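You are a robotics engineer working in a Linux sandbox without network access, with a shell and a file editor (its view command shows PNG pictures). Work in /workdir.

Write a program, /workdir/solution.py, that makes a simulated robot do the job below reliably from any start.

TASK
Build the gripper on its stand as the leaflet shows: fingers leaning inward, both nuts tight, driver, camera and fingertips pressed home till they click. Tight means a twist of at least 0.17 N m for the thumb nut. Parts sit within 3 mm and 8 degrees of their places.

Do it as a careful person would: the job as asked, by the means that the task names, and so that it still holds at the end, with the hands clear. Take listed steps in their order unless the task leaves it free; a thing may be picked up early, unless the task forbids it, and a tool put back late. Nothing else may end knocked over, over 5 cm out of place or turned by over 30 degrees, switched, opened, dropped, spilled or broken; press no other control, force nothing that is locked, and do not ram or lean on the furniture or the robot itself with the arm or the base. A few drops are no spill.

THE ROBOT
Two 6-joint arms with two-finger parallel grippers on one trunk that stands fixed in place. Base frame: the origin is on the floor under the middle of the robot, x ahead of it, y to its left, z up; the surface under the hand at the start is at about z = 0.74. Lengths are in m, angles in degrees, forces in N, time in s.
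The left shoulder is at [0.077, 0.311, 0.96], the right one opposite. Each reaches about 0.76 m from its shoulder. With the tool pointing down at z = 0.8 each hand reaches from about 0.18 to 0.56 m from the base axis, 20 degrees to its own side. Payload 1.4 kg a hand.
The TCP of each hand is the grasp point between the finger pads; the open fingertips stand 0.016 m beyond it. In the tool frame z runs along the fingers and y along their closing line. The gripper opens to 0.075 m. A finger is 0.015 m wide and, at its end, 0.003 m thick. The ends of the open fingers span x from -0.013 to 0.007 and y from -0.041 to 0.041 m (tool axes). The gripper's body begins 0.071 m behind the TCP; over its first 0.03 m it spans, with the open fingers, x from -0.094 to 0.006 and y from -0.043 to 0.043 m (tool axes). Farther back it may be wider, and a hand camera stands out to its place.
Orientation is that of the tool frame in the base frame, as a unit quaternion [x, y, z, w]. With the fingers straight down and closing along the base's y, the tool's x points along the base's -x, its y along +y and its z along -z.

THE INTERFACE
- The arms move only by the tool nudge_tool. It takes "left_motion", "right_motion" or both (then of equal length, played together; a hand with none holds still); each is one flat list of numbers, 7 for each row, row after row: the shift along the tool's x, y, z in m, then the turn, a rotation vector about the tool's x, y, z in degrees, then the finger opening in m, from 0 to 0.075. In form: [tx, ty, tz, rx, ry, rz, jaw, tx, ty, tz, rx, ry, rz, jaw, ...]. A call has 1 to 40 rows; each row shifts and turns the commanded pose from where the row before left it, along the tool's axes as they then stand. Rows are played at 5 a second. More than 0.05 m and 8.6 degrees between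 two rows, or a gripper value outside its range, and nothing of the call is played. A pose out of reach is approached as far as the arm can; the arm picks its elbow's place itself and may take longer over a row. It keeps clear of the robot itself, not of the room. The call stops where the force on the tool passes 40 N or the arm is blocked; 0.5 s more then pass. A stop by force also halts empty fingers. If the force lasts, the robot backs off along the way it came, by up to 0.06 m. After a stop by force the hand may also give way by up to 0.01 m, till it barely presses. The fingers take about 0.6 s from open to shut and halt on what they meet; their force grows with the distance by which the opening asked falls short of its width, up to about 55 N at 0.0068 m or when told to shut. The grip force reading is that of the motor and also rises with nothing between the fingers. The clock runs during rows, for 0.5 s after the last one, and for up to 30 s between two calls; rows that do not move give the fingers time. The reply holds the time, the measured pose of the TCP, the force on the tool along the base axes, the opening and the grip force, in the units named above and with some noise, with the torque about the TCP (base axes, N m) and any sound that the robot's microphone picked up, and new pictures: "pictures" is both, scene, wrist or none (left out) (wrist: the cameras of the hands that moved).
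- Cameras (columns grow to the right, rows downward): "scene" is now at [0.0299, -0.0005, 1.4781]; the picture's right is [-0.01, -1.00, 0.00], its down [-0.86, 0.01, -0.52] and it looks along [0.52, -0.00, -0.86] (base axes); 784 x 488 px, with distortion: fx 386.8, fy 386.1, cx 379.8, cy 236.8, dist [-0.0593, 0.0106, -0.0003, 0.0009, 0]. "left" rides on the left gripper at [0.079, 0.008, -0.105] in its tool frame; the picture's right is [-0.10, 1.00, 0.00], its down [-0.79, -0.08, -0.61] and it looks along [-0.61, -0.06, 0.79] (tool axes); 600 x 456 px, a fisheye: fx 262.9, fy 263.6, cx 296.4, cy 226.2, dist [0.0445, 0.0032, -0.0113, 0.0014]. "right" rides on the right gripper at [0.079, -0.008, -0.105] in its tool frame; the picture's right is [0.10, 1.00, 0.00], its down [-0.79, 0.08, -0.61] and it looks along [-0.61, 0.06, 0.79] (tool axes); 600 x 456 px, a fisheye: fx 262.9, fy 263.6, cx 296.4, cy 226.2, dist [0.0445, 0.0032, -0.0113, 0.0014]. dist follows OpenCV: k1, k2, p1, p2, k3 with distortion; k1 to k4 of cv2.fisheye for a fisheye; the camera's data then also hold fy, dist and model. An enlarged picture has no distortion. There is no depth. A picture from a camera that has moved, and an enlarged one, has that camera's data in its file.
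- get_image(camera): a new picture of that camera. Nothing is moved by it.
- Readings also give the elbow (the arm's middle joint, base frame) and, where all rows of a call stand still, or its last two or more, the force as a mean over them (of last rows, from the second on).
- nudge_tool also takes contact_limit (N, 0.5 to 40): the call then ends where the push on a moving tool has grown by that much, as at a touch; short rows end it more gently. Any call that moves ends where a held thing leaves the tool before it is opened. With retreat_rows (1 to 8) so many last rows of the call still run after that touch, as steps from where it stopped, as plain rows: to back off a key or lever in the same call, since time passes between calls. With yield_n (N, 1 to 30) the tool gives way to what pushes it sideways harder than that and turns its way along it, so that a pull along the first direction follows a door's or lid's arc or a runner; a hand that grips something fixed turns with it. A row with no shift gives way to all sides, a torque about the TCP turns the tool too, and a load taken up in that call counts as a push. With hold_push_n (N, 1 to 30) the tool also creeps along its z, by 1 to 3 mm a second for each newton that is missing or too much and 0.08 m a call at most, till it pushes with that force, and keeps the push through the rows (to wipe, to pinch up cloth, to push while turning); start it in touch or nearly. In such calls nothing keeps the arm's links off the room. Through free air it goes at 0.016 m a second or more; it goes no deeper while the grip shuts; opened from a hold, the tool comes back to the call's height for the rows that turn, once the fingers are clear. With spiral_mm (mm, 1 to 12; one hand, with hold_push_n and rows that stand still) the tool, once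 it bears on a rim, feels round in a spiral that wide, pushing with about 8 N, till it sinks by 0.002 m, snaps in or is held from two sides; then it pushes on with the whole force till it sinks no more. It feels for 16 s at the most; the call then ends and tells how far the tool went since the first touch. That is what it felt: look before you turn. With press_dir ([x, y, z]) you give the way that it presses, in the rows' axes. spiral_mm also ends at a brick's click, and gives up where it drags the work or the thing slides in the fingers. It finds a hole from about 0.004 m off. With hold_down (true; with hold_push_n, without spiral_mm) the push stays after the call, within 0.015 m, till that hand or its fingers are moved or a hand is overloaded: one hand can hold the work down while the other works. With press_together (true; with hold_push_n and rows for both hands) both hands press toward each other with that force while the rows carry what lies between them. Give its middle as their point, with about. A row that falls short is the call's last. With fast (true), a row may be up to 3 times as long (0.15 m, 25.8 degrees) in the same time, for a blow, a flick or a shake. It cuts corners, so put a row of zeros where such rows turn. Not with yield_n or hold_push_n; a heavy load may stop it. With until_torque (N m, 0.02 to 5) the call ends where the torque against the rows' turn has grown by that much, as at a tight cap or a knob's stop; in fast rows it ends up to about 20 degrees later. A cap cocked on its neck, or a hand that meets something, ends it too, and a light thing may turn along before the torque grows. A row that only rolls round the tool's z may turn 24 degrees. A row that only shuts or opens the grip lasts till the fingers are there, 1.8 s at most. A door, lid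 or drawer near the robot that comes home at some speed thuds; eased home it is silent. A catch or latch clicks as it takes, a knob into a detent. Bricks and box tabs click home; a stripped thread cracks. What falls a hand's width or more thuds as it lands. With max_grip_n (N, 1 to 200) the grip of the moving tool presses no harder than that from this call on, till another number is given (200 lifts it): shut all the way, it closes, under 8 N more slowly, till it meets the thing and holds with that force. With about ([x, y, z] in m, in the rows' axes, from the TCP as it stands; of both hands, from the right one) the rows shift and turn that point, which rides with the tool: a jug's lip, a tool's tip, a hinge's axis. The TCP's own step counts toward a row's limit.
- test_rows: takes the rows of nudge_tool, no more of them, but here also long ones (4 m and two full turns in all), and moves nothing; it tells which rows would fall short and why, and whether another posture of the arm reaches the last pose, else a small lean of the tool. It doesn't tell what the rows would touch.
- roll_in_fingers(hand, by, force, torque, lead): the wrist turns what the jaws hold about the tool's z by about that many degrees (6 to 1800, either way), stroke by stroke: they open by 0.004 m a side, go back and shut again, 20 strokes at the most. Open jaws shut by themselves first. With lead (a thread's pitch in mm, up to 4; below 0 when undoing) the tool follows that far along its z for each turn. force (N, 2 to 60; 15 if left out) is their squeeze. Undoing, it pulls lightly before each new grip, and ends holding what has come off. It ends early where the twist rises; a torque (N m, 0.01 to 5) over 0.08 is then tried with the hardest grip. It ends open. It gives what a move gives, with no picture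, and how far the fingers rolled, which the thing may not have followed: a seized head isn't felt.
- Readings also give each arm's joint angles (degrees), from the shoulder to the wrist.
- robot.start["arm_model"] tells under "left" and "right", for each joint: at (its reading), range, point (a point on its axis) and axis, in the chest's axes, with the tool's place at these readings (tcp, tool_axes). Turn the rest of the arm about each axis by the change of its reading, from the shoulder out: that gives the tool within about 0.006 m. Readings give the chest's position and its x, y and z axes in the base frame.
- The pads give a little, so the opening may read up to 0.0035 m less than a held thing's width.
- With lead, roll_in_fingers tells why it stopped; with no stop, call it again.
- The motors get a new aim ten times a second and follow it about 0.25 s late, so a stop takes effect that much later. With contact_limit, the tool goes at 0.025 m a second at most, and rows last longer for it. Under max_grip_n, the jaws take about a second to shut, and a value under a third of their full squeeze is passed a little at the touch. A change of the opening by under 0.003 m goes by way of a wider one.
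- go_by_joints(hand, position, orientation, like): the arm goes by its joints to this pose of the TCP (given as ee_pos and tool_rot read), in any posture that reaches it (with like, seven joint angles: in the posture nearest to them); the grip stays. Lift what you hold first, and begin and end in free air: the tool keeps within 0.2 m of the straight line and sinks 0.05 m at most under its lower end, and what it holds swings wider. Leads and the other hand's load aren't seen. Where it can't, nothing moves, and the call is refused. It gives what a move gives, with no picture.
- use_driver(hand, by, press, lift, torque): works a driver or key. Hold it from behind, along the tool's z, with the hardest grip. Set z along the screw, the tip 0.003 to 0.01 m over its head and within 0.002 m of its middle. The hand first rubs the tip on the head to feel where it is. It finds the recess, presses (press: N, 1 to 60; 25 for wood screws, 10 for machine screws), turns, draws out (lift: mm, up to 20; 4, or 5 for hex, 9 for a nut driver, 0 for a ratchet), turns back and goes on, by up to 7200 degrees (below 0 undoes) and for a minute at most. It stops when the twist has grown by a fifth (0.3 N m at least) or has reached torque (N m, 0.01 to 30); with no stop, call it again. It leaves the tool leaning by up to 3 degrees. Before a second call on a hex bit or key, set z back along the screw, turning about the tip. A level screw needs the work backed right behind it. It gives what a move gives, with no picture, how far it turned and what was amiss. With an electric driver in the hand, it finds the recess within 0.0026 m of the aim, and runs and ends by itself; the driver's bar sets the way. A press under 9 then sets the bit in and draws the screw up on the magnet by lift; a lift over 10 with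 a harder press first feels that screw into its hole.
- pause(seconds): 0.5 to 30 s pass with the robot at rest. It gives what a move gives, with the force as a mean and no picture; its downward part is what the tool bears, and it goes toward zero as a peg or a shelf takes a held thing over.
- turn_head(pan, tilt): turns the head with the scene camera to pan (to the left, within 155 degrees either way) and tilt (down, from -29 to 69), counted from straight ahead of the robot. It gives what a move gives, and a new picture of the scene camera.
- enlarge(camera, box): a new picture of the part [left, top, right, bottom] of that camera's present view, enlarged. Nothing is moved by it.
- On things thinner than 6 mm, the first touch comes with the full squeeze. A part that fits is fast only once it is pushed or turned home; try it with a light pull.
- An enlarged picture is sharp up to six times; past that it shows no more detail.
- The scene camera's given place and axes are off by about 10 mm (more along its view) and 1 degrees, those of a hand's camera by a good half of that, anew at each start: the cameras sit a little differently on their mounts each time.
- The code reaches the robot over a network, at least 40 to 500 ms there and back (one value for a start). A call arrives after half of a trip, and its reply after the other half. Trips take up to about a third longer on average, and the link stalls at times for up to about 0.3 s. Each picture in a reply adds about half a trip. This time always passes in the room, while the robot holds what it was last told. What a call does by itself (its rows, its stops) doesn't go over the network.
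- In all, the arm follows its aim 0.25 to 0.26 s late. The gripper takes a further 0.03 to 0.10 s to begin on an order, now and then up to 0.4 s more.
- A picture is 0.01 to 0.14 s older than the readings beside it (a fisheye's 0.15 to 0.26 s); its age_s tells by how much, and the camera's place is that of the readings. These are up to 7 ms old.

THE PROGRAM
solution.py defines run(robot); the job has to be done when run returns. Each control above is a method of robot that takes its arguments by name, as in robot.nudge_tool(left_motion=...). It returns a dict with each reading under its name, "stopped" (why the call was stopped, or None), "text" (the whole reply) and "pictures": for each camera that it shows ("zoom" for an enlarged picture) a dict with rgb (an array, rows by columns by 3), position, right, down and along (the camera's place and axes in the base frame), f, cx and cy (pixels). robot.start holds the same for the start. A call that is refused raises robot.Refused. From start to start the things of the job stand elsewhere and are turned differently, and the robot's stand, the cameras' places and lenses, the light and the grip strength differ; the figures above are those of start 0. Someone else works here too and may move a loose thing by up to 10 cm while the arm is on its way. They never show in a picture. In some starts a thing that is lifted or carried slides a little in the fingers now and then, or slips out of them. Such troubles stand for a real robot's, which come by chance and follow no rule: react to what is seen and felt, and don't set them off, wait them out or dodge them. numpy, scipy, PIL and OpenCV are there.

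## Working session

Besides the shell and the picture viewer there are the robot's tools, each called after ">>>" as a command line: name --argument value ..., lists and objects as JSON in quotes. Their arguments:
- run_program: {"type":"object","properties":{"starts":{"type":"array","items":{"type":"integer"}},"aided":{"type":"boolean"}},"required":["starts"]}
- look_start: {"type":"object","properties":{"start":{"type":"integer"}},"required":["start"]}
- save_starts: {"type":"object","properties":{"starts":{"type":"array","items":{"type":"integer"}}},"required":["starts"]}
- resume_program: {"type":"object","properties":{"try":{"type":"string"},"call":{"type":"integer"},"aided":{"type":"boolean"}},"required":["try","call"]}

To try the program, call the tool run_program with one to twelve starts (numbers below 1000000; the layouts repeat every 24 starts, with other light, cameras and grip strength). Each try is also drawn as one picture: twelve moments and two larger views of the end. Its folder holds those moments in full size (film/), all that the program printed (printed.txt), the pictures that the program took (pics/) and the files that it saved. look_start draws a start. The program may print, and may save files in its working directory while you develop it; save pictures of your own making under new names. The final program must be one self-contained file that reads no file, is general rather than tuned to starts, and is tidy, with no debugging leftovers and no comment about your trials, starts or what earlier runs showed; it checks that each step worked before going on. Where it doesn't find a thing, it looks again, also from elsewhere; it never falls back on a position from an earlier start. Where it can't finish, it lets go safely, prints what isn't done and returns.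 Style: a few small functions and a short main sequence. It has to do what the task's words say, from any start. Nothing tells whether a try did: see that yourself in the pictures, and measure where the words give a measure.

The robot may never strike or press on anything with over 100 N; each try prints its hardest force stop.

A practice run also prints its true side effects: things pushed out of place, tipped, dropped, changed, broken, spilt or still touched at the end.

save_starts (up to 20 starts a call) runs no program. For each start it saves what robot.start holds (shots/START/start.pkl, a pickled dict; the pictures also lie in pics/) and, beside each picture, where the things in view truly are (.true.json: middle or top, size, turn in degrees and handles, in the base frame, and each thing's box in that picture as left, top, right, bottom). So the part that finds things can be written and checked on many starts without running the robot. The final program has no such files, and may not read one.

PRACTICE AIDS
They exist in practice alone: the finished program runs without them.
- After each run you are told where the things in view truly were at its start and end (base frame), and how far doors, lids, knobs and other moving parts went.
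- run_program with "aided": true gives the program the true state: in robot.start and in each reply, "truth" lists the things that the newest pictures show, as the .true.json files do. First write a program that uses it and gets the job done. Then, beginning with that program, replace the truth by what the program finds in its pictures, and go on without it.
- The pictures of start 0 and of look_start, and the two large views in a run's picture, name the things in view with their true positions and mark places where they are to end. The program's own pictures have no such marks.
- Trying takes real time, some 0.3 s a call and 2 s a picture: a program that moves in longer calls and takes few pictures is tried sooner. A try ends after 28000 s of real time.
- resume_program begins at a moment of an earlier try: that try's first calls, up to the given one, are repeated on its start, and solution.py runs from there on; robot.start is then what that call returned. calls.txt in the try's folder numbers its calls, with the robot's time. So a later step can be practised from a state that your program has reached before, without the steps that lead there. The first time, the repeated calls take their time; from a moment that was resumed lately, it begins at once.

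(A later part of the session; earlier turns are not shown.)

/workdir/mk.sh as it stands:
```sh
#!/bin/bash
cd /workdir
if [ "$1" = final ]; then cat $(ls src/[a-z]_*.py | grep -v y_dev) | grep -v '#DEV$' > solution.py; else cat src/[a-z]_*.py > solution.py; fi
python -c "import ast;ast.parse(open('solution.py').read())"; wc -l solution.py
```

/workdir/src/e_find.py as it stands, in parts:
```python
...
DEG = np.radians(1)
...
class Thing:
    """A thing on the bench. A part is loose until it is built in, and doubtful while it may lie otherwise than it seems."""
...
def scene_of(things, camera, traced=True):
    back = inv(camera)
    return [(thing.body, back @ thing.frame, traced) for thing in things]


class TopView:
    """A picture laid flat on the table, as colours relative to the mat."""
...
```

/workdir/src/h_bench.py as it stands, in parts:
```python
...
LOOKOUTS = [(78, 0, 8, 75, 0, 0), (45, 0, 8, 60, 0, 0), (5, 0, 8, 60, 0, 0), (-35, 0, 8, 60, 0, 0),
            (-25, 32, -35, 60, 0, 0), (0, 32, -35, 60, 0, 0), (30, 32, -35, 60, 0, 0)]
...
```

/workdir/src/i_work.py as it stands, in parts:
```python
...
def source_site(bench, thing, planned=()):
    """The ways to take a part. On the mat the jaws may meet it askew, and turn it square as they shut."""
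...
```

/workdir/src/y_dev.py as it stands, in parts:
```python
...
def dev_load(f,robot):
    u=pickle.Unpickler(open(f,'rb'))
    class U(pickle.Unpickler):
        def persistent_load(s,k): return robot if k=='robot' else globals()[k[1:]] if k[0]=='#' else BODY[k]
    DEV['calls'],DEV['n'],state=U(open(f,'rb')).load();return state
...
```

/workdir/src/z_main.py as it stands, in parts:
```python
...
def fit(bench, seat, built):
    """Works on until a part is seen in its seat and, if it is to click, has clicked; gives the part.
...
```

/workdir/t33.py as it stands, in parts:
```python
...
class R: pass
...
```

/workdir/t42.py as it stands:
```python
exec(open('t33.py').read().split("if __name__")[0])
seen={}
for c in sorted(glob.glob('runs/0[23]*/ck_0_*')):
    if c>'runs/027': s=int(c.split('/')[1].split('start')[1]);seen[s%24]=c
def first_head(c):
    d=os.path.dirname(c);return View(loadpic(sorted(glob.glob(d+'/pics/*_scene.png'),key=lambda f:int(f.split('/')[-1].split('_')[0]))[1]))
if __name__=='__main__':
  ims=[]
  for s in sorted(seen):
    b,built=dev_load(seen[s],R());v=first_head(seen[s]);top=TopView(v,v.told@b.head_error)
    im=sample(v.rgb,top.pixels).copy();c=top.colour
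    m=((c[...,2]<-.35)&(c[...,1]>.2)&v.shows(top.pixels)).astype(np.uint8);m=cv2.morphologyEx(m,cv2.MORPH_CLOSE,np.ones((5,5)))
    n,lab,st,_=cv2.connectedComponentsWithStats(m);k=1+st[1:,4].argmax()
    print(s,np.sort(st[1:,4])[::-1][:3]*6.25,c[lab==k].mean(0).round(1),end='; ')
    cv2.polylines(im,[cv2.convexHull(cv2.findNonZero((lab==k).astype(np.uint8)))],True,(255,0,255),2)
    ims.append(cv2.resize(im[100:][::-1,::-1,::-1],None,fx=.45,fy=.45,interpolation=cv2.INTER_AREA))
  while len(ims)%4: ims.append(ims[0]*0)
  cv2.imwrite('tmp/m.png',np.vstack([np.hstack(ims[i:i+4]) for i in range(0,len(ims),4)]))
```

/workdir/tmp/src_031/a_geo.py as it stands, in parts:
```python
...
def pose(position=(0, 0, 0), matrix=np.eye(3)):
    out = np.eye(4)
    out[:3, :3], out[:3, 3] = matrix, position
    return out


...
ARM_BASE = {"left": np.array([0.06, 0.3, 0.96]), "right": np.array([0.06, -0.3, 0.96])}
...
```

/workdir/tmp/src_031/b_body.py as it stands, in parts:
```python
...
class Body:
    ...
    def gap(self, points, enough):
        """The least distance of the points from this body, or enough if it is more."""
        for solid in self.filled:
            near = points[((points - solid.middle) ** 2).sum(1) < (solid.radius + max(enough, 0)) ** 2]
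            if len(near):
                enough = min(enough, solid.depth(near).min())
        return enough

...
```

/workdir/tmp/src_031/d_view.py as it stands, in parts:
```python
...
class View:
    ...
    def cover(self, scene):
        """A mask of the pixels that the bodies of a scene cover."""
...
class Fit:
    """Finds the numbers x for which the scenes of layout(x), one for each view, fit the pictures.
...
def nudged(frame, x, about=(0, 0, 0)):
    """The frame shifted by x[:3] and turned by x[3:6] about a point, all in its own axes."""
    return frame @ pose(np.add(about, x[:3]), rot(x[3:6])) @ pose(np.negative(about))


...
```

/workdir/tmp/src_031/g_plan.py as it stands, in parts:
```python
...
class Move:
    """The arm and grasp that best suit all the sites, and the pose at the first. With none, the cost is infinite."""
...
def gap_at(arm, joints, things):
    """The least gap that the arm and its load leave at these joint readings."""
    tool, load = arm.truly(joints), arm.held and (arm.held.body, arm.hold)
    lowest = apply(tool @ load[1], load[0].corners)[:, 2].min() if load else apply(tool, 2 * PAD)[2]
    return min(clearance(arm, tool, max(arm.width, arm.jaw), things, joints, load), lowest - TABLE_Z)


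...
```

```bash
cd /workdir && cat src/i_work.py
```

```text
# ---------------------------------------------------------------- taking parts and leaving them on the mat

RELAY_COST = 7.0
# How the jaws may meet a part on the mat: how far askew (degrees), how much wider than it (mm), and at what cost.
APPROACHES = np.array([(0, 16, 0), (0, 9, 5)] + [(s * skew, 16 + skew / 2, 0) for skew in (8, 16, 24, 32) for s in SIDES])


class Seat:
    """Where a part belongs. It meets the rim at the height entry, and slides in freely down to the height rest.

    A slider meshes with the pinion only as far from the middle as its twin is."""

    def __init__(self, kind, base, relative, entry=0.0, rest=0.0, twin=None):
        self.kind, self.base, self.relative, self.entry, self.rest, self.twin = kind, base, relative, entry, rest, twin
        self.clicks, self.movable = kind in ("driver", "fingertip", "camera"), kind in MOVABLE
        self.tried, self.bottomed = False, 0

    @property
    def frame(self):
        travel = (inv(self.base.frame) @ self.twin.frame + self.relative)[0, 3] if self.twin else 0.0
        return self.base.frame @ self.relative @ pose(EX * travel)

    def tool(self, arm, height):
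        return shifted(self.frame, self.frame[:3, 2] * height) @ inv(arm.hold)

    def height(self, frame):
        """How high a part in this pose is above the seat, at its highest corner."""
        corners = BODY[self.kind].corners
        return (apply(inv(self.frame) @ frame, corners) - corners)[:, 2].max()

    def aside(self, frame):
        off = twist(inv(self.frame) @ frame)
        turn = off[3:] * (0.4, 0.4, 0.8 * bool(PERIOD[self.kind]))
        return np.hypot(norm(off[:2]), norm(turn) * BODY[self.kind].radius)

    def holds(self, frame):
        """Whether a part in this pose is as far in as it slides by itself."""
        play = 3.2 if self.twin else 8 if self.movable else 2.5
        slack = 4 if self.kind == "finger" else 2.2
        return self.height(frame) < self.rest + slack * MM and self.aside(frame) < play * MM


def grasps_for(thing):
    """The grasps for a part as it lies."""
    if not thing.toppled:
        return GRASPS[thing.kind]
    grasps = [grasp for grasp in grasps_of(thing.kind, range(-180, 180, 6))
              if grasp.cost < 1.7 and (thing.frame @ grasp.tool)[2, 2] < -0.5]
    slopes = [abs((thing.frame @ grasp.tool)[2, 1]) for grasp in grasps]
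    return [grasp for grasp, slope in zip(grasps, slopes) if slope < min(slopes) + 0.1]


def source_site(bench, thing, planned=()):
    """The ways to take a part. On the mat the jaws may meet it askew, and turn it square as they shut."""
    turnable = PERIOD[thing.kind] > 90 and thing.on_mat and not thing.toppled
    skews, spares, costs = APPROACHES[:None if turnable else 2].T
    site = Site(bench.arms, grasps_for(thing), [thing.frame @ flat(0, 0, 0, skew) for skew in skews],
                bench.besides(thing) + list(planned), spares * MM, 0.045, 0.6)
    jamming = np.outer([grasp.width / 0.08 for grasp in site.grasps], abs(skews))
    swinging = np.outer([300 * norm(grasp.point[:2]) ** 2 for grasp in site.grasps], abs(skews))
    site.cost += costs + swinging + np.where(jamming > 7, np.inf, jamming)
    return site


def free_poses(bench, body, turn):
    """Poses on the mat for a body that is turned so: in front of the stand or beside it, with room all round."""
    taken = ~bench.mat * np.uint8(1)
    for thing in bench.things:
        cv2.fillConvexPoly(taken, cv2.convexHull(cells_of(thing.corners)[:, ::-1]), 1)
    free, back = cv2.distanceTransform(1 - taken, cv2.DIST_L2, 5) * CELL, inv(bench.stand.frame)
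    rests = [flat(0, 0, 0, yaw) @ resting(body, turn) for yaw in range(0, 360, 30)]
    frames = [shifted(rest, spot) for spot in GROUND[::16, ::16][free[::16, ::16] > 0.035]
              if spot[0] > 0.23 and apply(back, spot)[1] < 0.03 and norm(apply(back, spot)) < 0.5 for rest in rests]
    frames = [frame for frame in frames if free[tuple(cells_of(apply(frame, body.probes)).T)].min() > 0.022]
    if not frames:
        raise Trouble("there is no room on the mat")
    return frames


def some(frames, count):
    return np.random.default_rng(0).permutation(frames)[:count]


def goal_site(bench, thing, seat, holder=None):
    """Where a part goes next, in any grasp or in that of its holder: to its seat, or, if it has toppled, upright."""
    arms, grasps = held_grasp(holder) if holder else (bench.arms, grasps_for(thing))
    if not thing.toppled:
        frames = [seat.frame @ turn for turn in symmetries(seat.kind)]
        return Site(arms, grasps, frames, bench.besides(thing), 0.006, seat.entry + 0.03, 3.5 if seat.kind == "fingertip" else 1)
    axes = np.unique([(thing.frame @ grasp.tool)[:3, 1].round(4) for grasp in grasps_for(thing)], axis=0)
    turns = [rot(axis * angle * DEG) @ thing.frame[:3, :3] for axis in axes for angle in (40, 70, 80, 90, 100)]
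    least = min(map(tilt_of, turns))
    frames = some([frame for turn in turns if tilt_of(turn) < least + 31 for frame in free_poses(bench, thing.body, turn)], 1500)
    site = Site(arms, grasps, frames, bench.besides(thing), 0.016, 0.045, 0.6)
    site.cost += [(tilt_of(frame) - least) / 3 for frame in frames]
    return site


def held_grasp(arm):
    """The arm and its grasp, reckoned a little higher, as the part may drop the last of its way."""
    return [arm], [Grasp(inv(arm.hold) @ pose(-EZ * 1.5 * MM), arm.width + MM)]


def choose(bench, seat):
    """The part to take next for a seat, and how: straight to its goal if that is easy enough."""
    options = []
    for thing in bench.loose(seat.kind):
        source, goal = source_site(bench, thing), goal_site(bench, thing, seat)
        direct, first = Move(source, goal), Move(source)
        urge = 100 * (not thing.on_mat)
        options += [(direct.cost - urge, thing, direct),
                    (first.cost + Move(goal).cost + RELAY_COST - urge, thing, first)]
    cost, thing, move = min(options, key=lambda option: option[0], default=(np.inf, None, None))
    if np.isinf(cost):
        raise Trouble(f"no {seat.kind} is in sight and within reach")
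    return thing, move


def examine(bench, thing):
    """Goes to see from close by how a part lies."""
    above = flat(*thing.middle[:2], thing.corners[:, 2].max())
    move = Move(Site(bench.arms, GRASPS["motor"], [above], bench.things, 0.035, 0.02))
    if np.isfinite(move.cost):
        move.arm.wait(0, move.opening)
        bench.travel(move.arm, move.frame @ move.grasp.tool)
        bench.identify(move.arm, thing)


def off_grasp(arm, tool):
    """The shift and turn from the tool to a pose, at the pads and in the tool's axes."""
    return twist(pose(-PAD) @ inv(arm.tool) @ tool @ pose(PAD))


def reach_for(bench, arm, thing, approach):
    """Brings the open jaws round a part, to a pose in the part's frame."""
    above = (thing.corners - apply(thing.frame @ approach, PAD))[:, 2].max() + 0.012
    tool, view = bench.travel(arm, shifted(thing.frame @ approach, EZ * (above + 0.006)))
    seen = bench.refit(arm, view, thing) > 0.55
    seen = seen or bench.locate(arm, view, [thing]) and bench.refit(arm, view, thing) > 0.55
    note_off("pick 0", arm.tool @ inv(approach), thing.frame, arm)  #DEV
    for attempt in range(6):
        if not seen:
            bench.forget(thing)
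            raise Trouble(f"the {thing.kind} is not where it was")
        arm.correct(tool, max(1 - 0.2 * attempt, 0.6))
        tool = thing.frame @ approach
        if arm.solve(tool)[1] < 2 or clearance(arm, tool, arm.jaw, bench.besides(thing)) < 0:
            break
        view = bench.look(arm, arm.lower(tool, RUN_IN if attempt else max(above, RUN_IN)))
        seen = bench.refit(arm, view, thing) > 0.45 or not thing.on_mat
        note_off("pick 1", arm.tool @ inv(approach), thing.frame, arm)  #DEV
        if seen and norm(off_grasp(arm, thing.frame @ approach)[:3] * (1, 0.7, 1)) < (2 + 0.4 * attempt) * MM:
            return
        if arm.force[2] > 15 and (arm.tool - tool)[2, 3] > 3.5 * MM:
            break
    raise Trouble(f"the hand does not get round the {thing.kind}")


def grip(bench, thing, move, seat):
    """Shuts the jaws on the part for a seat and finds how it sits in them."""
    arm, grasp = move.arm, move.grasp
    note("=====", thing.kind, True, arm.hand, round(tilt_of(-grasp.tool)), grasp.point * 1000, grasp.width * 1000, move.cost, "skew", yaw_of(inv(thing.frame) @ move.frame))  #DEV
    approach = inv(thing.frame) @ move.frame @ grasp.tool
    arm.wait(0, move.opening)
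    reach_for(bench, arm, thing, approach)
    arm.play(arm.wait(1, 0.0), "wrist", max_grip_n=200)
    squared = nudged(arm.tool, off_grasp(arm, thing.frame @ approach) * (1, 0, 1, 0, 1, 0), PAD) @ inv(grasp.tool)
    thing.frame = dragged(thing.frame, squared)
    view = View(arm.reply["pictures"][arm.hand])
    bench.locate(arm, view, [other for other in bench.landmarks(arm) if other is not thing])
    bench.refit(arm, view, thing)
    note("  hold", off_grasp(arm, thing.frame @ grasp.tool) * np.r_[[1000] * 3, [1 / DEG] * 3], (arm.width - grasp.width) * 1000)  #DEV
    if not -4 * MM < arm.width - grasp.width < (5.5 if thing.toppled else 2) * MM:
        arm.play(arm.wait(1, move.opening))
        raise Trouble(f"the grip missed the {thing.kind}")
    arm.hold = nudged(np.eye(4), off_grasp(arm, thing.frame @ grasp.tool) * (1, 1, 1, 0, 1, 0), PAD) @ inv(grasp.tool)
    arm.held, arm.hold_quality, thing.seat = thing, 1.0, seat
    bench.things.remove(thing)


def pick(bench, thing, move, seat):
    grip(bench, thing, move, seat)
    move.arm.play(move.arm.shift(EZ * 0.045, 0.012))
    dev_drop(move.arm)  #DEV


def wide_opening(arm, things):
    """How far the jaws can open where they stand."""
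    return next(arm.width + spare for spare in (0.03, 0.02, 0.014, 0.01, 0.007, 0.005)
                if spare < 0.006 or clearance(arm, arm.tool, arm.width + spare, things) > max(2 * MM, spare - 0.025))


def release(bench, arm, frame):
    """Lets go of the held part, which should be in this pose, and looks closely at it."""
    thing, arm.held, opening = arm.held, None, wide_opening(arm, bench.things)
    thing.frame = frame
    bench.things.append(thing)
    rise = thing.corners[:, 2].max() - arm.tool[2, 3] + 0.032
    arm.play(arm.wait(2, opening) + arm.shift(EZ * rise, 0.006) + arm.wait(2))
    return check_seat(bench, arm, thing)


def check_seat(bench, arm, thing):
    """Finds the pose of a part just below the hand; false if it is not there."""
    for lift in (MM, 5 * MM):
        view = bench.close_look(arm, thing.corners, max(0.012, 0.06 - thing.body.radius) + 2 * lift,
                                [other for other in bench.landmarks(arm) if other is not thing])
        quality = bench.find_seat(arm, view, thing, lift)
        note_all(bench, arm, view)  #DEV
        if quality > SURE:
            break
    return quality > 0.5


def lay(bench, arm, frame):
    """Leaves the held part on the mat in this pose."""
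    def tool(height):
        return shifted(frame, EZ * height) @ inv(arm.hold)

    thing, toppled = arm.held, arm.held.toppled
    note("! down", thing.kind, (frame[:2, 3] * 1000).round(), round(tilt_of(frame)))  #DEV
    arm.correct(bench.travel(arm, tool(0.014))[0])
    bench.inspect(arm, Seat(thing.kind, bench.stand, inv(bench.stand.frame) @ frame))
    for _ in range(3):
        bench.look(arm, arm.lower(tool(-MM)))
        if apply(arm.load, thing.body.corners)[:, 2].min() < TABLE_Z + MM:
            break
        arm.correct(tool(-MM), 0.8)
    if not release(bench, arm, dragged(frame, arm.load)) or toppled:
        bench.identify(arm, thing)


def set_down(bench, arm):
    """Leaves the held part on a free spot of the mat, from which it is easy to bring to its goal."""
    thing = arm.held
    frames = some(free_poses(bench, thing.body, thing.frame[:3, :3] if thing.toppled else np.eye(3)), 1000)
    lay(bench, arm, best_stop(Site(*held_grasp(arm), frames, bench.things, 0.016, 0.045, 0.6),
                              Site(bench.arms, grasps_for(thing), frames, bench.things, 0.016, 0.045, 0.6),
                              goal_site(bench, thing, thing.seat)))


# ---------------------------------------------------------------- putting parts in their seats

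def hover(bench, arm, seat):
    """Brings the held part just above the rim of its seat."""
    for attempt in range(6):
        aim = seat.tool(arm, seat.entry + 3 * MM)
        arm.play(arm.lower(aim) + arm.wait(1))
        bench.inspect(arm, seat)
        arm.correct(aim, 0.85 if attempt == 0 else 0.55)
        note_off("put 1", arm.load, seat.frame, arm)  #DEV
        if seat.aside(arm.load) < (0.9 + 0.1 * attempt) * MM:
            return
    if seat.aside(arm.load) > 5 * MM:
        raise Trouble(f"the {seat.kind} does not come over its seat")


def sink(bench, arm, seat):
    """Lowers the held part into its seat step by step, shaking it where it catches; false if it stays caught."""
    aim, enough = seat.entry - 3.5 * MM, seat.entry - 3 * MM if seat.clicks else seat.rest + 1.5 * MM
    for _ in range(12):
        arm.play(arm.glide(seat.tool(arm, aim)) + arm.wait(1))
        wanted = max(aim + 2.5 * MM, enough)
        if seat.height(arm.load) > wanted or aim > seat.entry - 4 * MM or aim < enough:
            bench.inspect(arm, seat)
        note_off("put 2", arm.load, seat.frame, arm)  #DEV
        for force, size in ((1.5, 0), (3, 0), (3, 1), (3, 2)) if seat.kind == "fingertip" else ((0, 2), (0, 3)):
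            if seat.height(arm.load) > wanted:
                aim = seat.height(arm.load) - 3.5 * MM
                wanted = max(aim + 2.2 * MM, enough)
                arm.centre(seat.tool(arm, aim), (0.6, 0.6, 0))
                arm.play(arm.glide(seat.tool(arm, aim), force) + arm.wiggle(size * MM) + arm.wait(1))
                bench.inspect(arm, seat)
                note_off("put 3", arm.load, seat.frame, arm)  #DEV
        height = seat.height(arm.load)
        if height > wanted or height < enough:
            break
        aim = max(height - (10 * MM if height < seat.entry - 2 * MM else 5 * MM), seat.rest - 1.5 * MM)
    return seat.height(arm.load) < enough


def press(bench, arm, seat):
    """Presses the held part home, harder and harder until it clicks, then eases off without pulling.

    The hand is kept over the seat, as the part wedges if it drifts. What the load bends in the arm is not remembered."""
    unloaded = arm.error, arm.doubt
    for force in (2, 5, 8, 11, 14, 17, 20, 23, 26):
        height = seat.height(arm.load)
        if height < -5 * MM:
            raise Trouble(f"nothing bears the {seat.kind}")
        aim = seat.tool(arm, max(height - 3 * MM, min(height, seat.rest) - MM) * seat.movable)
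        arm.play(arm.glide(aim, force) + arm.wiggle(MM * (force > 18)) + arm.wait(4))
        note_off("put 5", arm.load, seat.frame, arm)  #DEV
        if bench.home(seat):
            break
        bench.inspect(arm, seat)
        note_off("put 4", arm.load, seat.frame, arm)  #DEV
        arm.centre(seat.tool(arm, seat.height(arm.load)), (0.7, 0.7, 0))
    else:
        seat.bottomed += seat.height(arm.load) < 1.5 * MM
    arm.error, arm.doubt = unloaded
    arm.play(arm.glide(seat.tool(arm, 0 if bench.home(seat) or seat.bottomed else seat.rest), 1 + force / 5))


def leave(bench, arm, seat):
    """Lets go of the part in its seat, pressing it home first if it is one that clicks."""
    if seat.clicks:
        press(bench, arm, seat)
    thing, level = arm.held, shifted(seat.frame, EZ * (0 if bench.home(seat) or seat.bottomed else seat.rest))
    found = release(bench, arm, shifted(level, (arm.load - level)[:3, 3] * (0.7, 0.7, 0) * seat.movable))
    note_off("SEAT", thing.frame, seat.frame, arm)  #DEV
    if not found and not bench.home(seat):
        bench.forget(thing)
        raise Trouble(f"the {thing.kind} is not to be seen in its seat")


def put(bench, arm, seat):
    """Puts the held part in its seat."""
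    seat.tried = True
    aim, _ = bench.travel(arm, seat.tool(arm, seat.entry + 0.012))
    bench.inspect(arm, seat)
    note_off("put 0", arm.load, seat.frame, arm)  #DEV
    arm.correct(aim)
    for _ in range(4):
        tool = seat.tool(arm, 1.5 * MM)
        if arm.solve(tool)[1] < 1 or clearance(arm, tool, arm.width + 0.005, bench.things) < 0:
            raise Trouble(f"the {seat.kind} cannot reach its seat as it is held")
        hover(bench, arm, seat)
        if sink(bench, arm, seat):
            return leave(bench, arm, seat)
        arm.play(arm.glide(seat.tool(arm, seat.entry + 3 * MM)))
    raise Trouble(f"the {seat.kind} does not go into its seat")


def move_in_place(bench, thing):
    """The best way to take hold of a part on the stand."""
    move = Move(Site(bench.arms, GRASPS[thing.kind], [thing.frame], bench.besides(thing), 0.012, 0.045))
    if np.isinf(move.cost):
        raise Trouble(f"no hand gets at the {thing.kind}")
    return move


def look_in_seat(bench, seat):
    """Looks whether a missing part is in its seat already."""
    thing = Thing(seat.kind, shifted(seat.frame, EZ * seat.rest))
    move = move_in_place(bench, thing)
    move.arm.wait(0, min(move.opening + 0.02, OPEN))
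    bench.things.append(thing)
    bench.travel(move.arm, shifted(thing.frame @ move.grasp.tool, EZ * 0.04))
    if not check_seat(bench, move.arm, thing):
        bench.forget(thing)


def shift_finger(bench, finger, by):
    """Takes hold of a finger and moves it outward with its slider."""
    move, outward = move_in_place(bench, finger), unit(finger.frame[:3, 0] * (1, 1, 0))
    arm, fixed = move.arm, [thing for thing in bench.landmarks(move.arm) if thing.kind not in MOVABLE]

    def place():
        bench.close_look(arm, finger.frame[:3, 3], 0.07, fixed)
        return apply(arm.tool @ inv(move.grasp.tool), EZ * 0.007) @ outward

    note("=====", "shift", True, arm.hand, round(tilt_of(-move.grasp.tool)), move.grasp.point * 1000, move.cost, by * 1000)  #DEV
    arm.wait(0, move.opening)
    reach_for(bench, arm, finger, move.grasp.tool)
    arm.play(arm.wait(2, 0.0), max_grip_n=200)
    aim = place() + by
    for _ in range(12):
        arm.play(arm.shift(outward * (np.clip(by, -3 * MM, 3 * MM) + np.sign(by) * 0.8 * MM), 0.7 * MM) + arm.wait(2))
        by = aim - place()
        note("left to go", by * 1000, np.array(arm.reply[arm.hand + "_ft_force"]))  #DEV
        if abs(by) < 0.6 * MM or abs(by) > 12 * MM:
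            break
    arm.play(arm.wait(2, wide_opening(arm, bench.besides(finger))) + arm.shift(EZ * 0.07, 0.008))


# ---------------------------------------------------------------- turning the nuts

LEAD, NUT_OPENING, TIGHT = 1.0 * MM, 0.036, 0.42


def nut_arc(bench, nut, seat):
    """The arm and the longest clockwise run of grasps round a nut that are in reach and clear of the other parts."""
    best = (0.0, None, None)
    for arm in bench.arms:
        for pitch in (10, 18, 25, 32, 39):
            grasps = np.array([grasp_at((0, 0, 12), yaw, pitch, 0, 0).tool for yaw in range(720, 0, -8)])
            joints, room = arm.solve(seat.frame @ grasps)
            room = np.minimum(room, arm.solve(shifted(seat.frame, EZ * 0.02) @ grasps)[1] + 1)
            gaps = np.tile([clearance(arm, tool, NUT_OPENING, bench.besides(nut)) if spare > 6 else 0
                            for tool, spare in zip(seat.frame @ grasps[:45], room)], 2)
            for arc in (slice(first, first + count) for first in range(45) for count in range(3, 25)):
                if abs(np.diff(joints[arc], axis=0)).max() < 30 * DEG:
                    ease = (1 - pitch / 60) * min(room[arc].mean() / 12, 1) * np.clip(gaps[arc].min() / (4 * MM), 0, 1)
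                    best = max(best, (ease * (len(gaps[arc]) - 2), arm, grasps[arc]), key=lambda item: item[0])
    if best[0] <= 0:
        raise Trouble("no hand can turn the nut")
    return best[1:]


def stroke(arm, tools, torque=None):
    """Turns a nut through these poses of the tool, and goes back with open jaws.

    Without a torque the grip is light, and slips once the nut is down. With one, true tells that the nut withstood it."""
    def rows(poses, count=1):
        joints = arm.solve(poses)[0] + arm.lag
        return arm.through([way for a, b in zip(joints, joints[1:]) for way in np.linspace(a, b, count + 1)[1:]])

    if torque:
        arm.play(arm.wait(1, 0.0), max_grip_n=200)
        if abs(arm.width - 23 * MM) > 2 * MM:
            raise Trouble("the grip missed the nut")
        tight = arm.play(rows(tools, 3) + arm.wait(1), until_torque=torque)
        note("TIGHT", tight, off_grasp(arm, tools[-1])[:3] * 1000, np.array(arm.reply[arm.hand + "_wrist_torque"]), yaw_of(arm.tool @ inv(tools[0])))  #DEV
        arm.play(arm.wait(1, NUT_OPENING))
        if tight:
            return True
    else:
        arm.play(arm.wait(1, 0.0) + rows(tools) + arm.wait(1) + arm.wait(1, NUT_OPENING), max_grip_n=12)
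    arm.centre(tools[-1], 0.25)
    arm.play(rows(tools[::-1]))
    arm.centre(tools[0], 0.25)
    return False


def screw_down(bench, nut, seat):
    """Runs a nut down, then turns it with the hardest grip until it withstands the twist, or slips even in that."""
    arm, grasps = nut_arc(bench, nut, seat)
    drop, forced = LEAD * (len(grasps) - 1) / 45, 0.0
    arm.wait(0, NUT_OPENING)
    arm.centre(bench.travel(arm, shifted(nut.frame @ grasps[0], EZ * RUN_IN))[0], 1.0)
    arm.play(arm.lower(nut.frame @ grasps[0]))
    for _ in range(12 + int(seat.rest / drop / 2)):
        if not check_seat(bench, arm, nut):
            raise Trouble("the nut is not to be seen on its stud")
        height = (nut.frame - seat.frame)[2, 3]
        nut.frame = shifted(seat.frame, EZ * max(height, 0))
        note("NUT", height * 1000, off_grasp(arm, nut.frame @ grasps[0])[:3] * 1000, arm.hand, tilt_of(-grasps[0]), len(grasps), true_yaw(nut))  #DEV
        light = int(np.clip((height - 0.25 * MM) / drop, 0, 6))
        for _ in range(light):
            nut.frame = shifted(nut.frame, -EZ * drop)
            stroke(arm, nut.frame @ grasps)
        forced += drop * (not light)
        if height - light * drop < 2.5 * MM and stroke(arm, nut.frame @ grasps, TIGHT) or forced > 2.5 * LEAD:
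            return arm.play(arm.shift(EZ * 0.03, 0.006))
    raise Trouble("the nut does not come tight")
```

```bash
cd /workdir && cat src/y_dev.py src/z_main.py; cat t33.py | head -30
```

```text
import pickle, time, sys, traceback
np.set_printoptions(precision=2,suppress=True,linewidth=250)
DEV={'out':None,'t':0,'fix':[],'n':0,'calls':0,'pics':0,'t0':time.time(),'truth':None}
def note(*a):
    print(f"[{DEV['calls']} {DEV['t']:.0f}s]",' '.join(' '.join((f'{v:.2f}' if isinstance(v,float) else str(np.array(v)) if isinstance(v,list) and v and isinstance(v[0],float) else str(v)).split()) for v in a),file=DEV['out'] or sys.stdout,flush=True)
def note_fix(arm,view,layout,fit,root,camera):
    x=root@fit.x[:6];DEV['n']+=1
    note('fix',DEV['n'],arm.hand,view.model or 'zoom',fit.quality,x[:3]*1000,x[3:]/DEG)
    DEV['fix'].append(dict(hand=arm.hand,q=arm.joints,reading=arm.reading,cmd=arm.command,mount=arm.mount,cam=nudged(camera,x),quality=fit.quality,zoom=view.model!='fisheye',held=arm.held and arm.held.kind,F=arm.reply[arm.hand+'_ft_force'],spread=root@fit.spread[:6,:6]@root.T))
    note_fit(view,layout(fit.x)[0],DEV['n'])
def note_fit(view,scene,name):
    if DEV['out'] is None: return
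    tr=Trace(view,scene);im=(255*(view.rgb/255.)**.75).astype(np.uint8)
    if len(tr.owner):
        tr.search(scene,2.5);off,_=tr.match(scene,.8)
        for p,e in zip(tr.origin,off): cv2.circle(im,(int(round(p[0])),int(round(p[1]))),0 if view.model else 1,(0,255,0) if abs(e)<.8 else (255,0,0),-1)
    cv2.imwrite(f'f{name}.jpg',im[::-1,::-1,::-1],[1,92])
class Spy:
    def __init__(s,robot):
        s.robot,s.start,s.Refused=robot,robot.start,robot.Refused;DEV['out']=open('out.txt','w');DEV['raw']=open('raw.txt','w')
    def __getattr__(s,name):
        def call(**kw):
            r=getattr(s.robot,name)(**kw);DEV['calls']+=1;DEV['t']=r.get('time',DEV['t']);DEV['pics']+=len(r.get('pictures') or ());DEV['truth']=r.get('truth') or DEV['truth'];watch(r)
            extra=[l for l in r['text'].split('\n') if l and not l.startswith(('left_','right_','chest','head','time','right joints','left joints','stops so far'))] if name not in('enlarge','get_image') else []
            extra=[l for l in extra if 'picture' not in l and 'camera' not in l]
            if extra: note('   >>',name,[l[:150] for l in extra])
            print(DEV['calls'],name,{k:(v if 'motion' not in k else len(v)//7) for k,v in kw.items()},r['text'].replace('\n',' | '),file=DEV['raw'],flush=True)
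            return r
        return call
def dev_end():
    pickle.dump(DEV['fix'],open('fix.pkl','wb'));note('END pics',DEV['pics'],'real',time.time()-DEV['t0'],'cpu',time.process_time())
def note_off(name,frame,goal,arm):
    a=arm.joints[0];R=rot(EZ*-a)
    note(name,R@(frame-goal)[:3,3]*1000,R@rotvec(frame@inv(goal))/DEG,'lag',((solve_joints(arm.hand,arm.command)[0]-solve_joints(arm.hand,arm.reading)[0])/DEG).round(1),'b',int(arm.bend(arm.joints)/DEG),'F',np.array(arm.reply[arm.hand+'_ft_force']),'q',DEV['fix'][-1]['quality'])
def note_all(bench,arm,view):
    own=arm.own_scene()
    if arm.held: own[-1]=own[-1][:2]+(True,)
    note_fit(view,scene_of(bench.landmarks(arm),arm.camera)+own,DEV['n'])
class _P(pickle.Pickler):
    def persistent_id(s,o):
        if isinstance(o,Spy): return 'robot'
        if isinstance(o,Body): return next((k for k in BODY if BODY[k] is o),None)
        if isinstance(o,type) and o.__name__ in globals() and globals()[o.__name__] is o and o.__module__==Spy.__module__: return '#'+o.__name__
def dev_save(name,*state):
    _P(open(f'ck_{name}_{DEV["calls"]}.pkl','wb')).dump((DEV['calls'],DEV['n'],state))
def dev_load(f,robot):
    u=pickle.Unpickler(open(f,'rb'))
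    class U(pickle.Unpickler):
        def persistent_load(s,k): return robot if k=='robot' else globals()[k[1:]] if k[0]=='#' else BODY[k]
    DEV['calls'],DEV['n'],state=U(open(f,'rb')).load();return state
def watch(r):
    seen=DEV.setdefault('seen',[]);tcps=[np.array(r[h+'_ee_pos']) for h in HANDS if h+'_ee_pos' in r] or DEV.get('tcps',[]);DEV['tcps']=tcps
    for t in r.get('truth') or []:
        n,c=t['name'].split()[-1],np.array(t['centre'])
        if n not in KIT or t['foot_top_z'][0]>.745 or any(norm(c-p)<.06 for p in tcps): continue
        old=[norm(c-p) for k,p in seen if k==n]
        if not old or min(old)>.004:
            if len(old)>=KIT[n] and (min(old)<.105 or t.get('tilt')): note('! moved',n,round(min(old)*1000),'to',(c[:2]*1000).round(),'tilt',t.get('tilt'))
            seen.append((n,c))
def true_yaw(th):
    T=[t for t in DEV['truth'] or [] if th.kind==t['name'].split()[-1] and norm(t['centre']-th.middle)<.02]
    return T and T[0]['yaw']
def true_pose(th):
    T=[t for t in DEV['truth'] or [] if th.kind==t['name'].split()[-1] and norm(t['centre']-th.middle)<.04]
    return T and (T[0]['centre'],T[0]['tilt'])
def note_riders(bench,view,camera,q):
    DEV['n']+=1;note_fit(view,scene_of([t for t in bench.things if t.kind!='leaflet'],camera),DEV['n']);B=inv(bench.stand.frame)
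    f=lambda L:' '.join(f'{k[0]}{k[-1]}{x:+.1f}' for k,x in sorted(L))
    T=[(t['name'].split()[-1],apply(B,t['centre'])*1000) for t in DEV['truth'] or [] if t['centre'][2]>.81];c=[p[0] for k,p in T if k in('channel','cover','pinion')]
    note('riders',DEV['n'],q,f([(t.kind,apply(B,t.middle)[0]*1000) for t in bench.things if t.kind in MOVABLE and not t.on_mat]),'true',f([(k,p[0]-np.mean(c)) for k,p in T if k in MOVABLE and c]))
def dev_upgrade(bench,built):
    for t in bench.things:
        for k,v in dict(seat=None,doubtful=False,stays_in_reach=True).items(): t.__dict__.setdefault(k,v)
    for i,t in enumerate(built): t.seat=seat_of(STEPS[i],bench.stand,built[:i])
    for a in bench.arms: a.target,a.mishaps=None,[]
    bench.__dict__.setdefault('untouched',False)
DROP=0
def dev_drop(arm):
    rng=DEV.setdefault('rng',np.random.default_rng(int(1e4*sum(arm.robot.start['left_ee_pos']+arm.robot.start['left_ft_force'])+1e6)))
    kinds=DEV.setdefault('drop',list(rng.choice(['driver','motor','pinion','slider','nut','finger','finger','fingertip','fingertip','camera'],2,replace=False)) if rng.random()<DROP else [])
    if arm.held.kind in kinds:
        kinds.remove(arm.held.kind);note('! DROP',arm.held.kind)
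        T=max((nudged(arm.goal,(0,0,0,0,a*DEG,0),PAD) for a in (-38,38)),key=lambda T:min(arm.solve(T)[1],8)+100*T[2,0]*(T[2,0]<-.7))
        arm.play(arm.through(np.linspace(arm.solve(arm.goal)[0],arm.solve(T)[0],7)[1:])+arm.wait(2)+arm.wait(3,OPEN)+arm.wait(3,0))


# ---------------------------------------------------------------- the job

# How far from the middle the sliders' posts go (mm).
SPREAD = 36.7
# Each part, the step whose part bears it (else the stand), its place on that (mm and degrees), and the heights (mm)
# at which it meets the rim and at which it has to be pressed or turned to go on.
STEPS = [("driver", None, (-37, 0, 25.6, 0), 9.3, 4.2), ("motor", None, (0, 0, 25.6, 0), 12.4, 0),
         ("channel", None, (0, 0, 70.1, 0), 35.8, 0), ("pinion", 1, (0, 0, 49.6, -9), 14.4, 0),
         ("slider", None, (SPREAD, 0, 75.2, 0), 10.5, 0), ("slider", None, (-SPREAD, 0, 75.2, 180), 10.5, 0),
         ("cover", None, (0, 0, 85.7, 0), 20.2, 0),
         ("nut", None, (66, 0, 93.6, 0), 12.3, 6.4), ("nut", None, (-66, 0, 93.6, 0), 12.3, 6.4),
         ("finger", 4, (0, 0, 21, 0), 14, 0), ("finger", 5, (0, 0, 21, 0), 14, 0),
         ("fingertip", 9, (-12, 0, 54.2, 0), 13.3, 4.2), ("fingertip", 10, (-12, 0, 54.2, 0), 13.3, 4.2),
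         ("camera", None, (0, -46, 44, 0), 8.9, 4.2)]


def seat_of(step, stand, built):
    kind, on, (x, y, z, yaw), entry, rest = step
    twin = built[-1] if kind == "slider" == built[-1].kind else None
    return Seat(kind, built[on] if on else stand, flat(x * MM, y * MM, z * MM, yaw), entry * MM, rest * MM, twin)


def back_off(bench):
    """Brings the hands clear, leaving a held part in its seat if it is there, else on the mat."""
    for arm in bench.arms:
        seat = arm.held and arm.held.seat
        if seat and (seat.holds(arm.load) or bench.home(seat)):
            leave(bench, arm, seat)
        if not arm.held and arm.jaw == 0:
            arm.play(arm.wait(1, arm.width + 0.012))
        if arm.tool[2, 3] < TABLE_Z + 0.2:
            arm.play(arm.shift(EZ * 0.045, 0.005))
        if arm.held:
            set_down(bench, arm)
        bench.park(arm)


def persist(action, bench, *arguments):
    """Does an action until it succeeds, beginning anew after each trouble, if it can in another way."""
    for arm in bench.arms:
        arm.target, arm.mishaps = None, []
    for attempt in range(8):
        try:
            if attempt:
                back_off(bench)
            return action(bench, *arguments)
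        except (Trouble, bench.robot.Refused) as trouble:
            reason = str(trouble)
            print("trouble:", reason)
            note("TROUBLE", trouble)  #DEV
            for arm in bench.arms:
                if arm.target is not None:
                    arm.mishaps.append(arm.target)
    raise Trouble(reason)


def look_over(bench, seat):
    """Makes sure of where and how the loose parts lie."""
    bench.survey()
    if seat.tried and seat.kind in bench.missing():
        bench.gauge()
        look_in_seat(bench, seat)
    if bench.missing():
        bench.look_round()
    for thing in [thing for thing in bench.things if thing.doubtful]:
        examine(bench, thing)


def make_room(bench, built):
    """Moves the loose parts that would be out of reach by the time of their turn."""
    planned = []
    for step in STEPS[len(built):]:
        seat = seat_of(step, bench.stand, built + planned)
        for thing in bench.loose(seat.kind):
            if planned and thing.on_mat and not thing.stays_in_reach:
                now = Move(source_site(bench, thing))
                if Move(source_site(bench, thing, planned)).cost > now.cost + RELAY_COST:
                    pick(bench, thing, now, seat)
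                    set_down(bench, now.arm)
        planned.append(Thing(seat.kind, seat.frame))
    for thing in bench.things:
        thing.stays_in_reach = True


def fetch(bench, seat):
    """Takes a part to its seat or sets it upright; where one grasp will not do, to a better place on the mat."""
    thing, move = choose(bench, seat)
    pick(bench, thing, move, seat)
    onward = Move(goal_site(bench, thing, seat, move.arm))
    if onward.cost >= Move(goal_site(bench, thing, seat)).cost + RELAY_COST + 1:
        set_down(bench, move.arm)
    elif thing.toppled:
        lay(bench, move.arm, onward.frame)
    else:
        move.arm.hold = move.arm.hold @ inv(onward.frame) @ seat.frame
        put(bench, move.arm, seat)


def fit(bench, seat, built):
    """Works on until a part is seen in its seat and, if it is to click, has clicked; gives the part.

    If the part that bears it has come off, that is fitted again first."""
    if seat.base not in bench.things:
        number = built.index(seat.base)
        built[number] = seat.base = fit(bench, seat.base.seat, built)
    look_over(bench, seat)
    make_room(bench, built)
    for _ in range(8):
        if bench.built("slider"):
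            bench.gauge()
        thing = min(bench.loose(seat.kind), key=lambda thing: norm((thing.frame - seat.frame)[:3, 3]), default=None)
        if not thing or not (seat.holds(thing.frame) or bench.home(seat)):
            fetch(bench, seat)
        elif seat.clicks and not bench.home(seat):
            move = move_in_place(bench, thing)
            grip(bench, thing, move, seat)
            move.arm.play(move.arm.glide(seat.tool(move.arm, 5 * MM)))
            leave(bench, move.arm, seat)
        else:
            if not seat.movable and seat.kind != "motor":
                thing.frame = shifted(seat.frame, EZ * seat.rest * (not seat.clicks))
            thing.loose, thing.seat = False, seat
            return thing
    raise Trouble(f"the {seat.kind} does not stay in its seat")


def centre_fingers(bench):
    """Moves the fingers along the channel until both stand in their places, and rights one that leans aside."""
    def short(finger):
        return SPREAD * MM - abs(apply(inv(bench.stand.frame) @ finger.frame, EZ * 0.01)[0])

    for attempt in range(6):
        bench.gauge()
        finger = max(bench.built("finger"), key=lambda thing: abs(short(thing)))
        if abs(short(finger)) < (1 + 0.1 * attempt) * MM:
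            finger = max(bench.built("finger"), key=lambda thing: abs(thing.frame[2, 1]))
            if abs(finger.frame[2, 1]) < (2.2 + 0.5 * attempt) * DEG:
                return
        shift_finger(bench, finger, short(finger))
    raise Trouble("the fingers do not stay in their places")


def build(bench, built):
    for step in STEPS[len(built):]:
        dev_save(len(built), bench, built)  #DEV
        seat = seat_of(step, bench.stand, built)
        bench.sounds.clear()
        thing = persist(fit, bench, seat, built)
        for _ in range(2 * (seat.kind == "nut")):
            persist(screw_down, bench, thing, seat)
        built.append(thing)


def run(robot):
    robot = Spy(robot)  #DEV
    bench, built = Bench(robot), []
    try:
        persist(Bench.get_bearings, bench)
        note("missing", bench.missing())  #DEV
        build(bench, built)
        dev_save(len(built), bench, built)  #DEV
        persist(centre_fingers, bench)
        print("The gripper is built.")
    except Trouble as trouble:
        print(f"Given up, as {trouble}. Not done:", *(f"{step[0]}," for step in STEPS[len(built):]), "centring.")
        note("NOT DONE", trouble)  #DEV
    try:
        persist(back_off, bench)
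    except Trouble as trouble:
        print(f"The hands are not clear, as {trouble}.")
    dev_end()  #DEV
exec(open('lib.py').read());exec(open('src/z_main.py').read())
class R: pass
def heads(run):
    out=[]
    for f in sorted(glob.glob(f'runs/{run}/pics/*_zoom.json'),key=lambda f:int(f.split('/')[-1].split('_')[0])):
        j=json.load(open(f))
        if j['position'][2]>1.3: out.append(f[:-5]+'.png')
    return out
if __name__=='__main__':
  data=[]
  for run,ck,k in (('026_start55','11',-4),('026_start55','14',-3)):
    bench,built=dev_load(glob.glob(f'runs/{run}/ck_{ck}_*')[0],R());v=View(loadpic(heads(run)[k]))
    fixed=[t for t in bench.things if t.kind!='leaflet' and not t.loose and t.kind not in MOVABLE];cam=v.told@bench.head_error
    f=Fit([v],lambda x:[scene_of(fixed,nudged(cam,x))+scene_of(bench.riders(),cam,False)],[.005]*3+[.3*DEG]*3,6,15);cam=nudged(cam,f.x);print(f.quality)
    data.append((bench,v,cam))
  def test(kind,body,doubt):
    return np.array([best_of(fit_part(v,body,lambda x:inv(cam)@nudged(t.frame,x),scene_of(b.besides(t),cam,False),doubt,0,(s*MM,0,0,0,0,0)) for s in (-1.5,0,1.5)).quality for b,v,cam in data for t in b.things if t.kind==kind])
  for x0,x1,z,y in ((-8.9,10.95,19.6,10.9),(-8.9,10,19.6,10.9),(-9,9,19.6,11),(-9,9,20,11),(-10,10,19.6,11),(-9.5,9.5,19.6,11),(-8,9,19.6,11),(-9,8.5,19.6,11)):
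    print(x0,x1,z,y,test('finger',Body([box(0, 0, 22, 26, 0, z), Solid(square(x0, x1, -y, y, z) + square(-19, -5, -10, 10, 54)),box(-12, 0, 8, 14, 54, 66), box(-12, 0, 8, 14, 66, 67.5, 1)]),MOVED_IN_SEAT))
  for c,l in ((36.5,30.9),(36.5,30),(36.5,29.4),(36,30),(37,30),(36.5,31.8)):
    print(c,l,test('cover',Body([box(0, 0, 150, 56, 0, 7.9), *(box(s * c, 0, l, 17.4, 0, 7.9, hole=True) for s in SIDES),*(rod(x, 0, r, 0, 7.9, hole=True) for x, r in ((-66, 3.4), (0, 7.2), (66, 3.4)))]),PLAY_IN_SEAT))
```

```bash
cd /workdir && cat > t43.py <<'EOF'
exec(open('t42.py').read().split("if __name__=='__main__':\n  ims")[0])
import time
ims=[]
for s in sorted(seen):
    b,built=dev_load(seen[s],R());v=first_head(seen[s]);cam=v.told@b.head_error;top=TopView(v,cam)
    bins=[Thing('bin',pose(),body=x) for x in top.bins()]
    before={}
    loose=[t for t in b.things if t.loose]
    near=[t for t in loose if bins and min(x.body.gap(t.corners,1) for x in bins)<0.13]
    for t in near: before[t]=Move(source_site(b,t)).cost
    b.things+=bins
    t0=time.time();fit=Fit([v],lambda x:[scene_of(b.things,v.told@nudged(b.head_error,x))],[0.01]*3+[0.7*DEG]*3,5,12)
    out=[(t.kind,round(1000*min(x.body.gap(t.corners,1) for x in bins)),round(before[t],1),round(Move(source_site(b,t)).cost,1)) for t in near]
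    print(s,len(bins),[len(x.body.probes) for x in bins],round(fit.quality,2),[o for o in out if o[3]>o[2]+.2 or o[1]<20],[round(gap_at(a,np.radians(LOOKOUTS[0])*np.r_[np.sign(ARM_BASE[a.hand][1]),[1]*5],b.things)*1000) for a in b.arms])
    im=v.rgb.copy();m=v.cover(scene_of(bins,cam));cv2.drawContours(im,cv2.findContours(m,0,2)[0],-1,(255,0,255),2)
    ims.append(cv2.resize(im,None,fx=.4,fy=.4,interpolation=cv2.INTER_AREA))
while len(ims)%4: ims.append(ims[0]*0)
cv2.imwrite('tmp/m.png',np.vstack([np.hstack(ims[i:i+4]) for i in range(0,len(ims),4)])[...,::-1])
EOF
time python t43.py
```

```text
0 1 [164] 0.87 [] [30, 30]
1 1 [198] 0.85 [] [30, 30]
2 1 [184] 0.86 [] [30, 30]
3 1 [166] 0.86 [] [30, 30]
4 0 [] 0.76 [] [30, 30]
5 1 [174] 0.86 [] [30, 30]
6 1 [176] 0.83 [] [30, 30]
7 1 [176] 0.85 [] [30, 30]
8 1 [184] 0.85 [] [30, 30]
9 1 [191] 0.84 [] [30, 30]
10 1 [175] 0.88 [] [30, 30]
11 1 [174] 0.84 [] [30, 30]
12 1 [173] 0.87 [] [30, 30]
13 1 [182] 0.86 [] [30, 30]
14 1 [181] 0.86 [] [30, 30]
15 1 [177] 0.83 [] [30, 30]
16 1 [175] 0.86 [] [30, 30]
17 1 [170] 0.83 [] [30, 30]
18 1 [196] 0.86 [] [30, 30]
19 1 [168] 0.85 [] [30, 30]
20 1 [166] 0.84 [] [30, 30]
21 1 [162] 0.83 [] [30, 30]
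22 1 [175] 0.88 [] [30, 30]
23 1 [169] 0.85 [] [30, 30]
real	0m14.495s
user	0m14.220s
sys	0m0.427s
```

View /workdir/tmp/m.png

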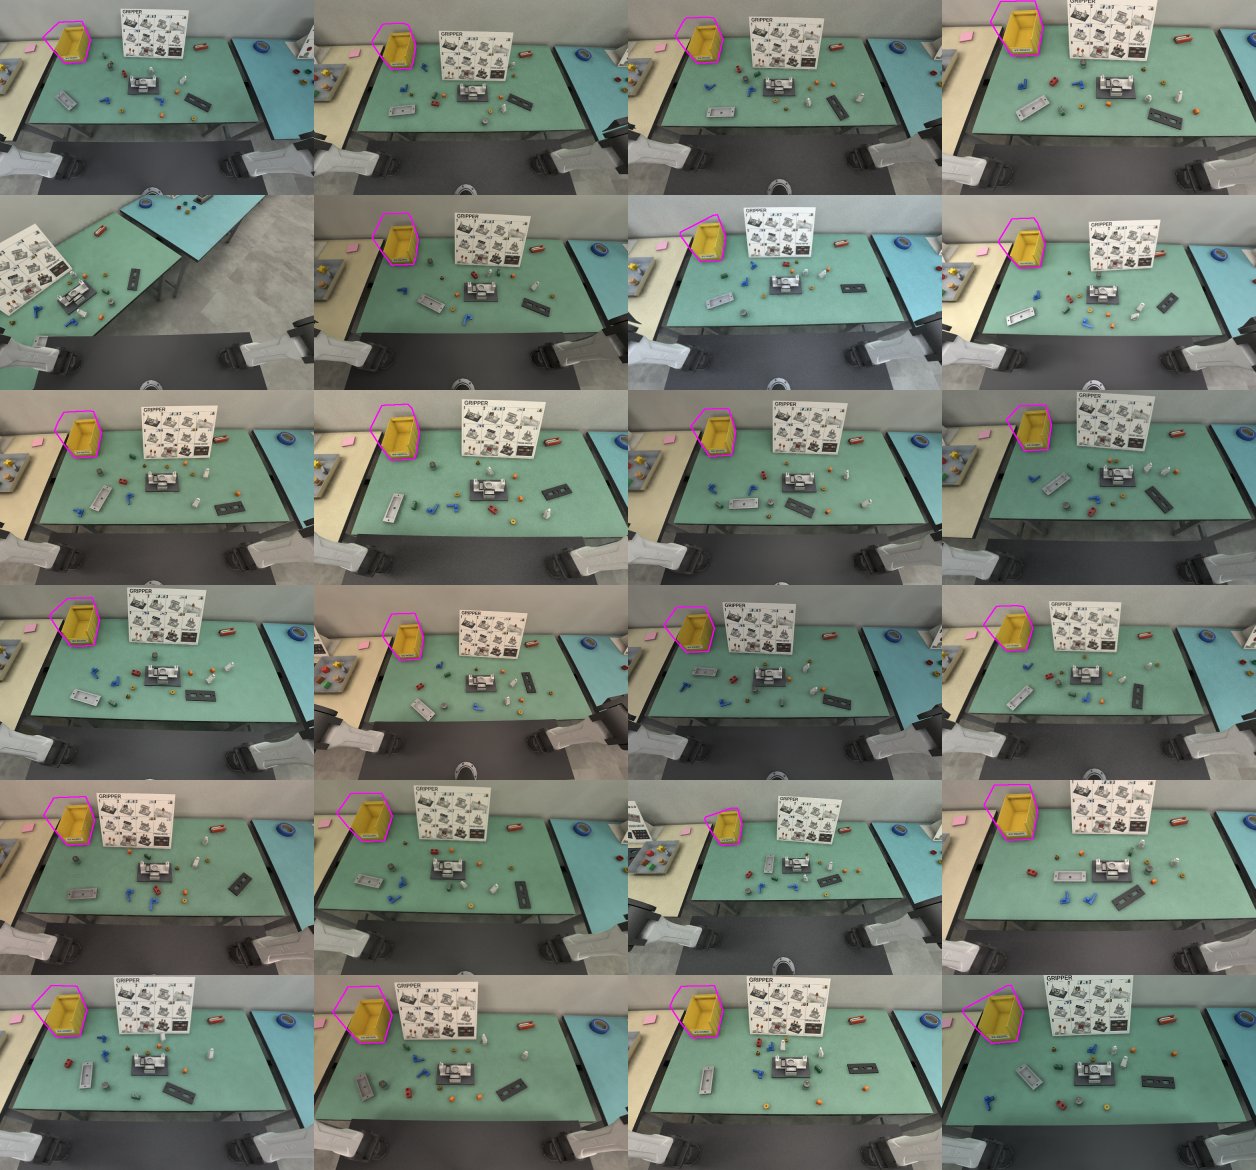

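```bash
cd /workdir && python - <<'EOF'
exec(open('t42.py').read().split("if __name__=='__main__':\n  ims")[0])
print(seen[4]); d=os.path.dirname(seen[4]); print(sorted(glob.glob(d+'/pics/*_scene.png'),key=lambda f:int(f.split('/')[-1].split('_')[0]))[:4]); os.system(f'head -8 {d}/out.txt | cut -c1-150')
EOF
./mk.sh
```

```text
[0 0s] mount left [0.53 0.45 1.84] [-0.08 0.24 0.52] 0.95
[2 4s] mount right [1.31 0.51 5.65] [-0.16 -0.08 0.02] 0.86
[6 11s] stand 0.83 0.92
[6 11s] leaflet 0.95 [array([496.25, 700.11, 873. ])]
[7 11s] search scene channel [ 84.59 645.3 745.46] 0.11 0.00
[8 11s] search scene channel [990.5 372.29 745.46] 0.25 0.00
[9 11s] search scene channel [516.45 96.8 745.46] 0.37 0.00
[10 11s] search scene cover [518.2 97.14 742.76] 0.99 0.00
runs/030_start76/ck_0_44.pkl
['runs/030_start76/pics/000_scene.png', 'runs/030_start76/pics/006_scene.png', 'runs/030_start76/pics/029_scene.png', 'runs/030_start76/pics/037_scene.png']
2222 solution.py
```

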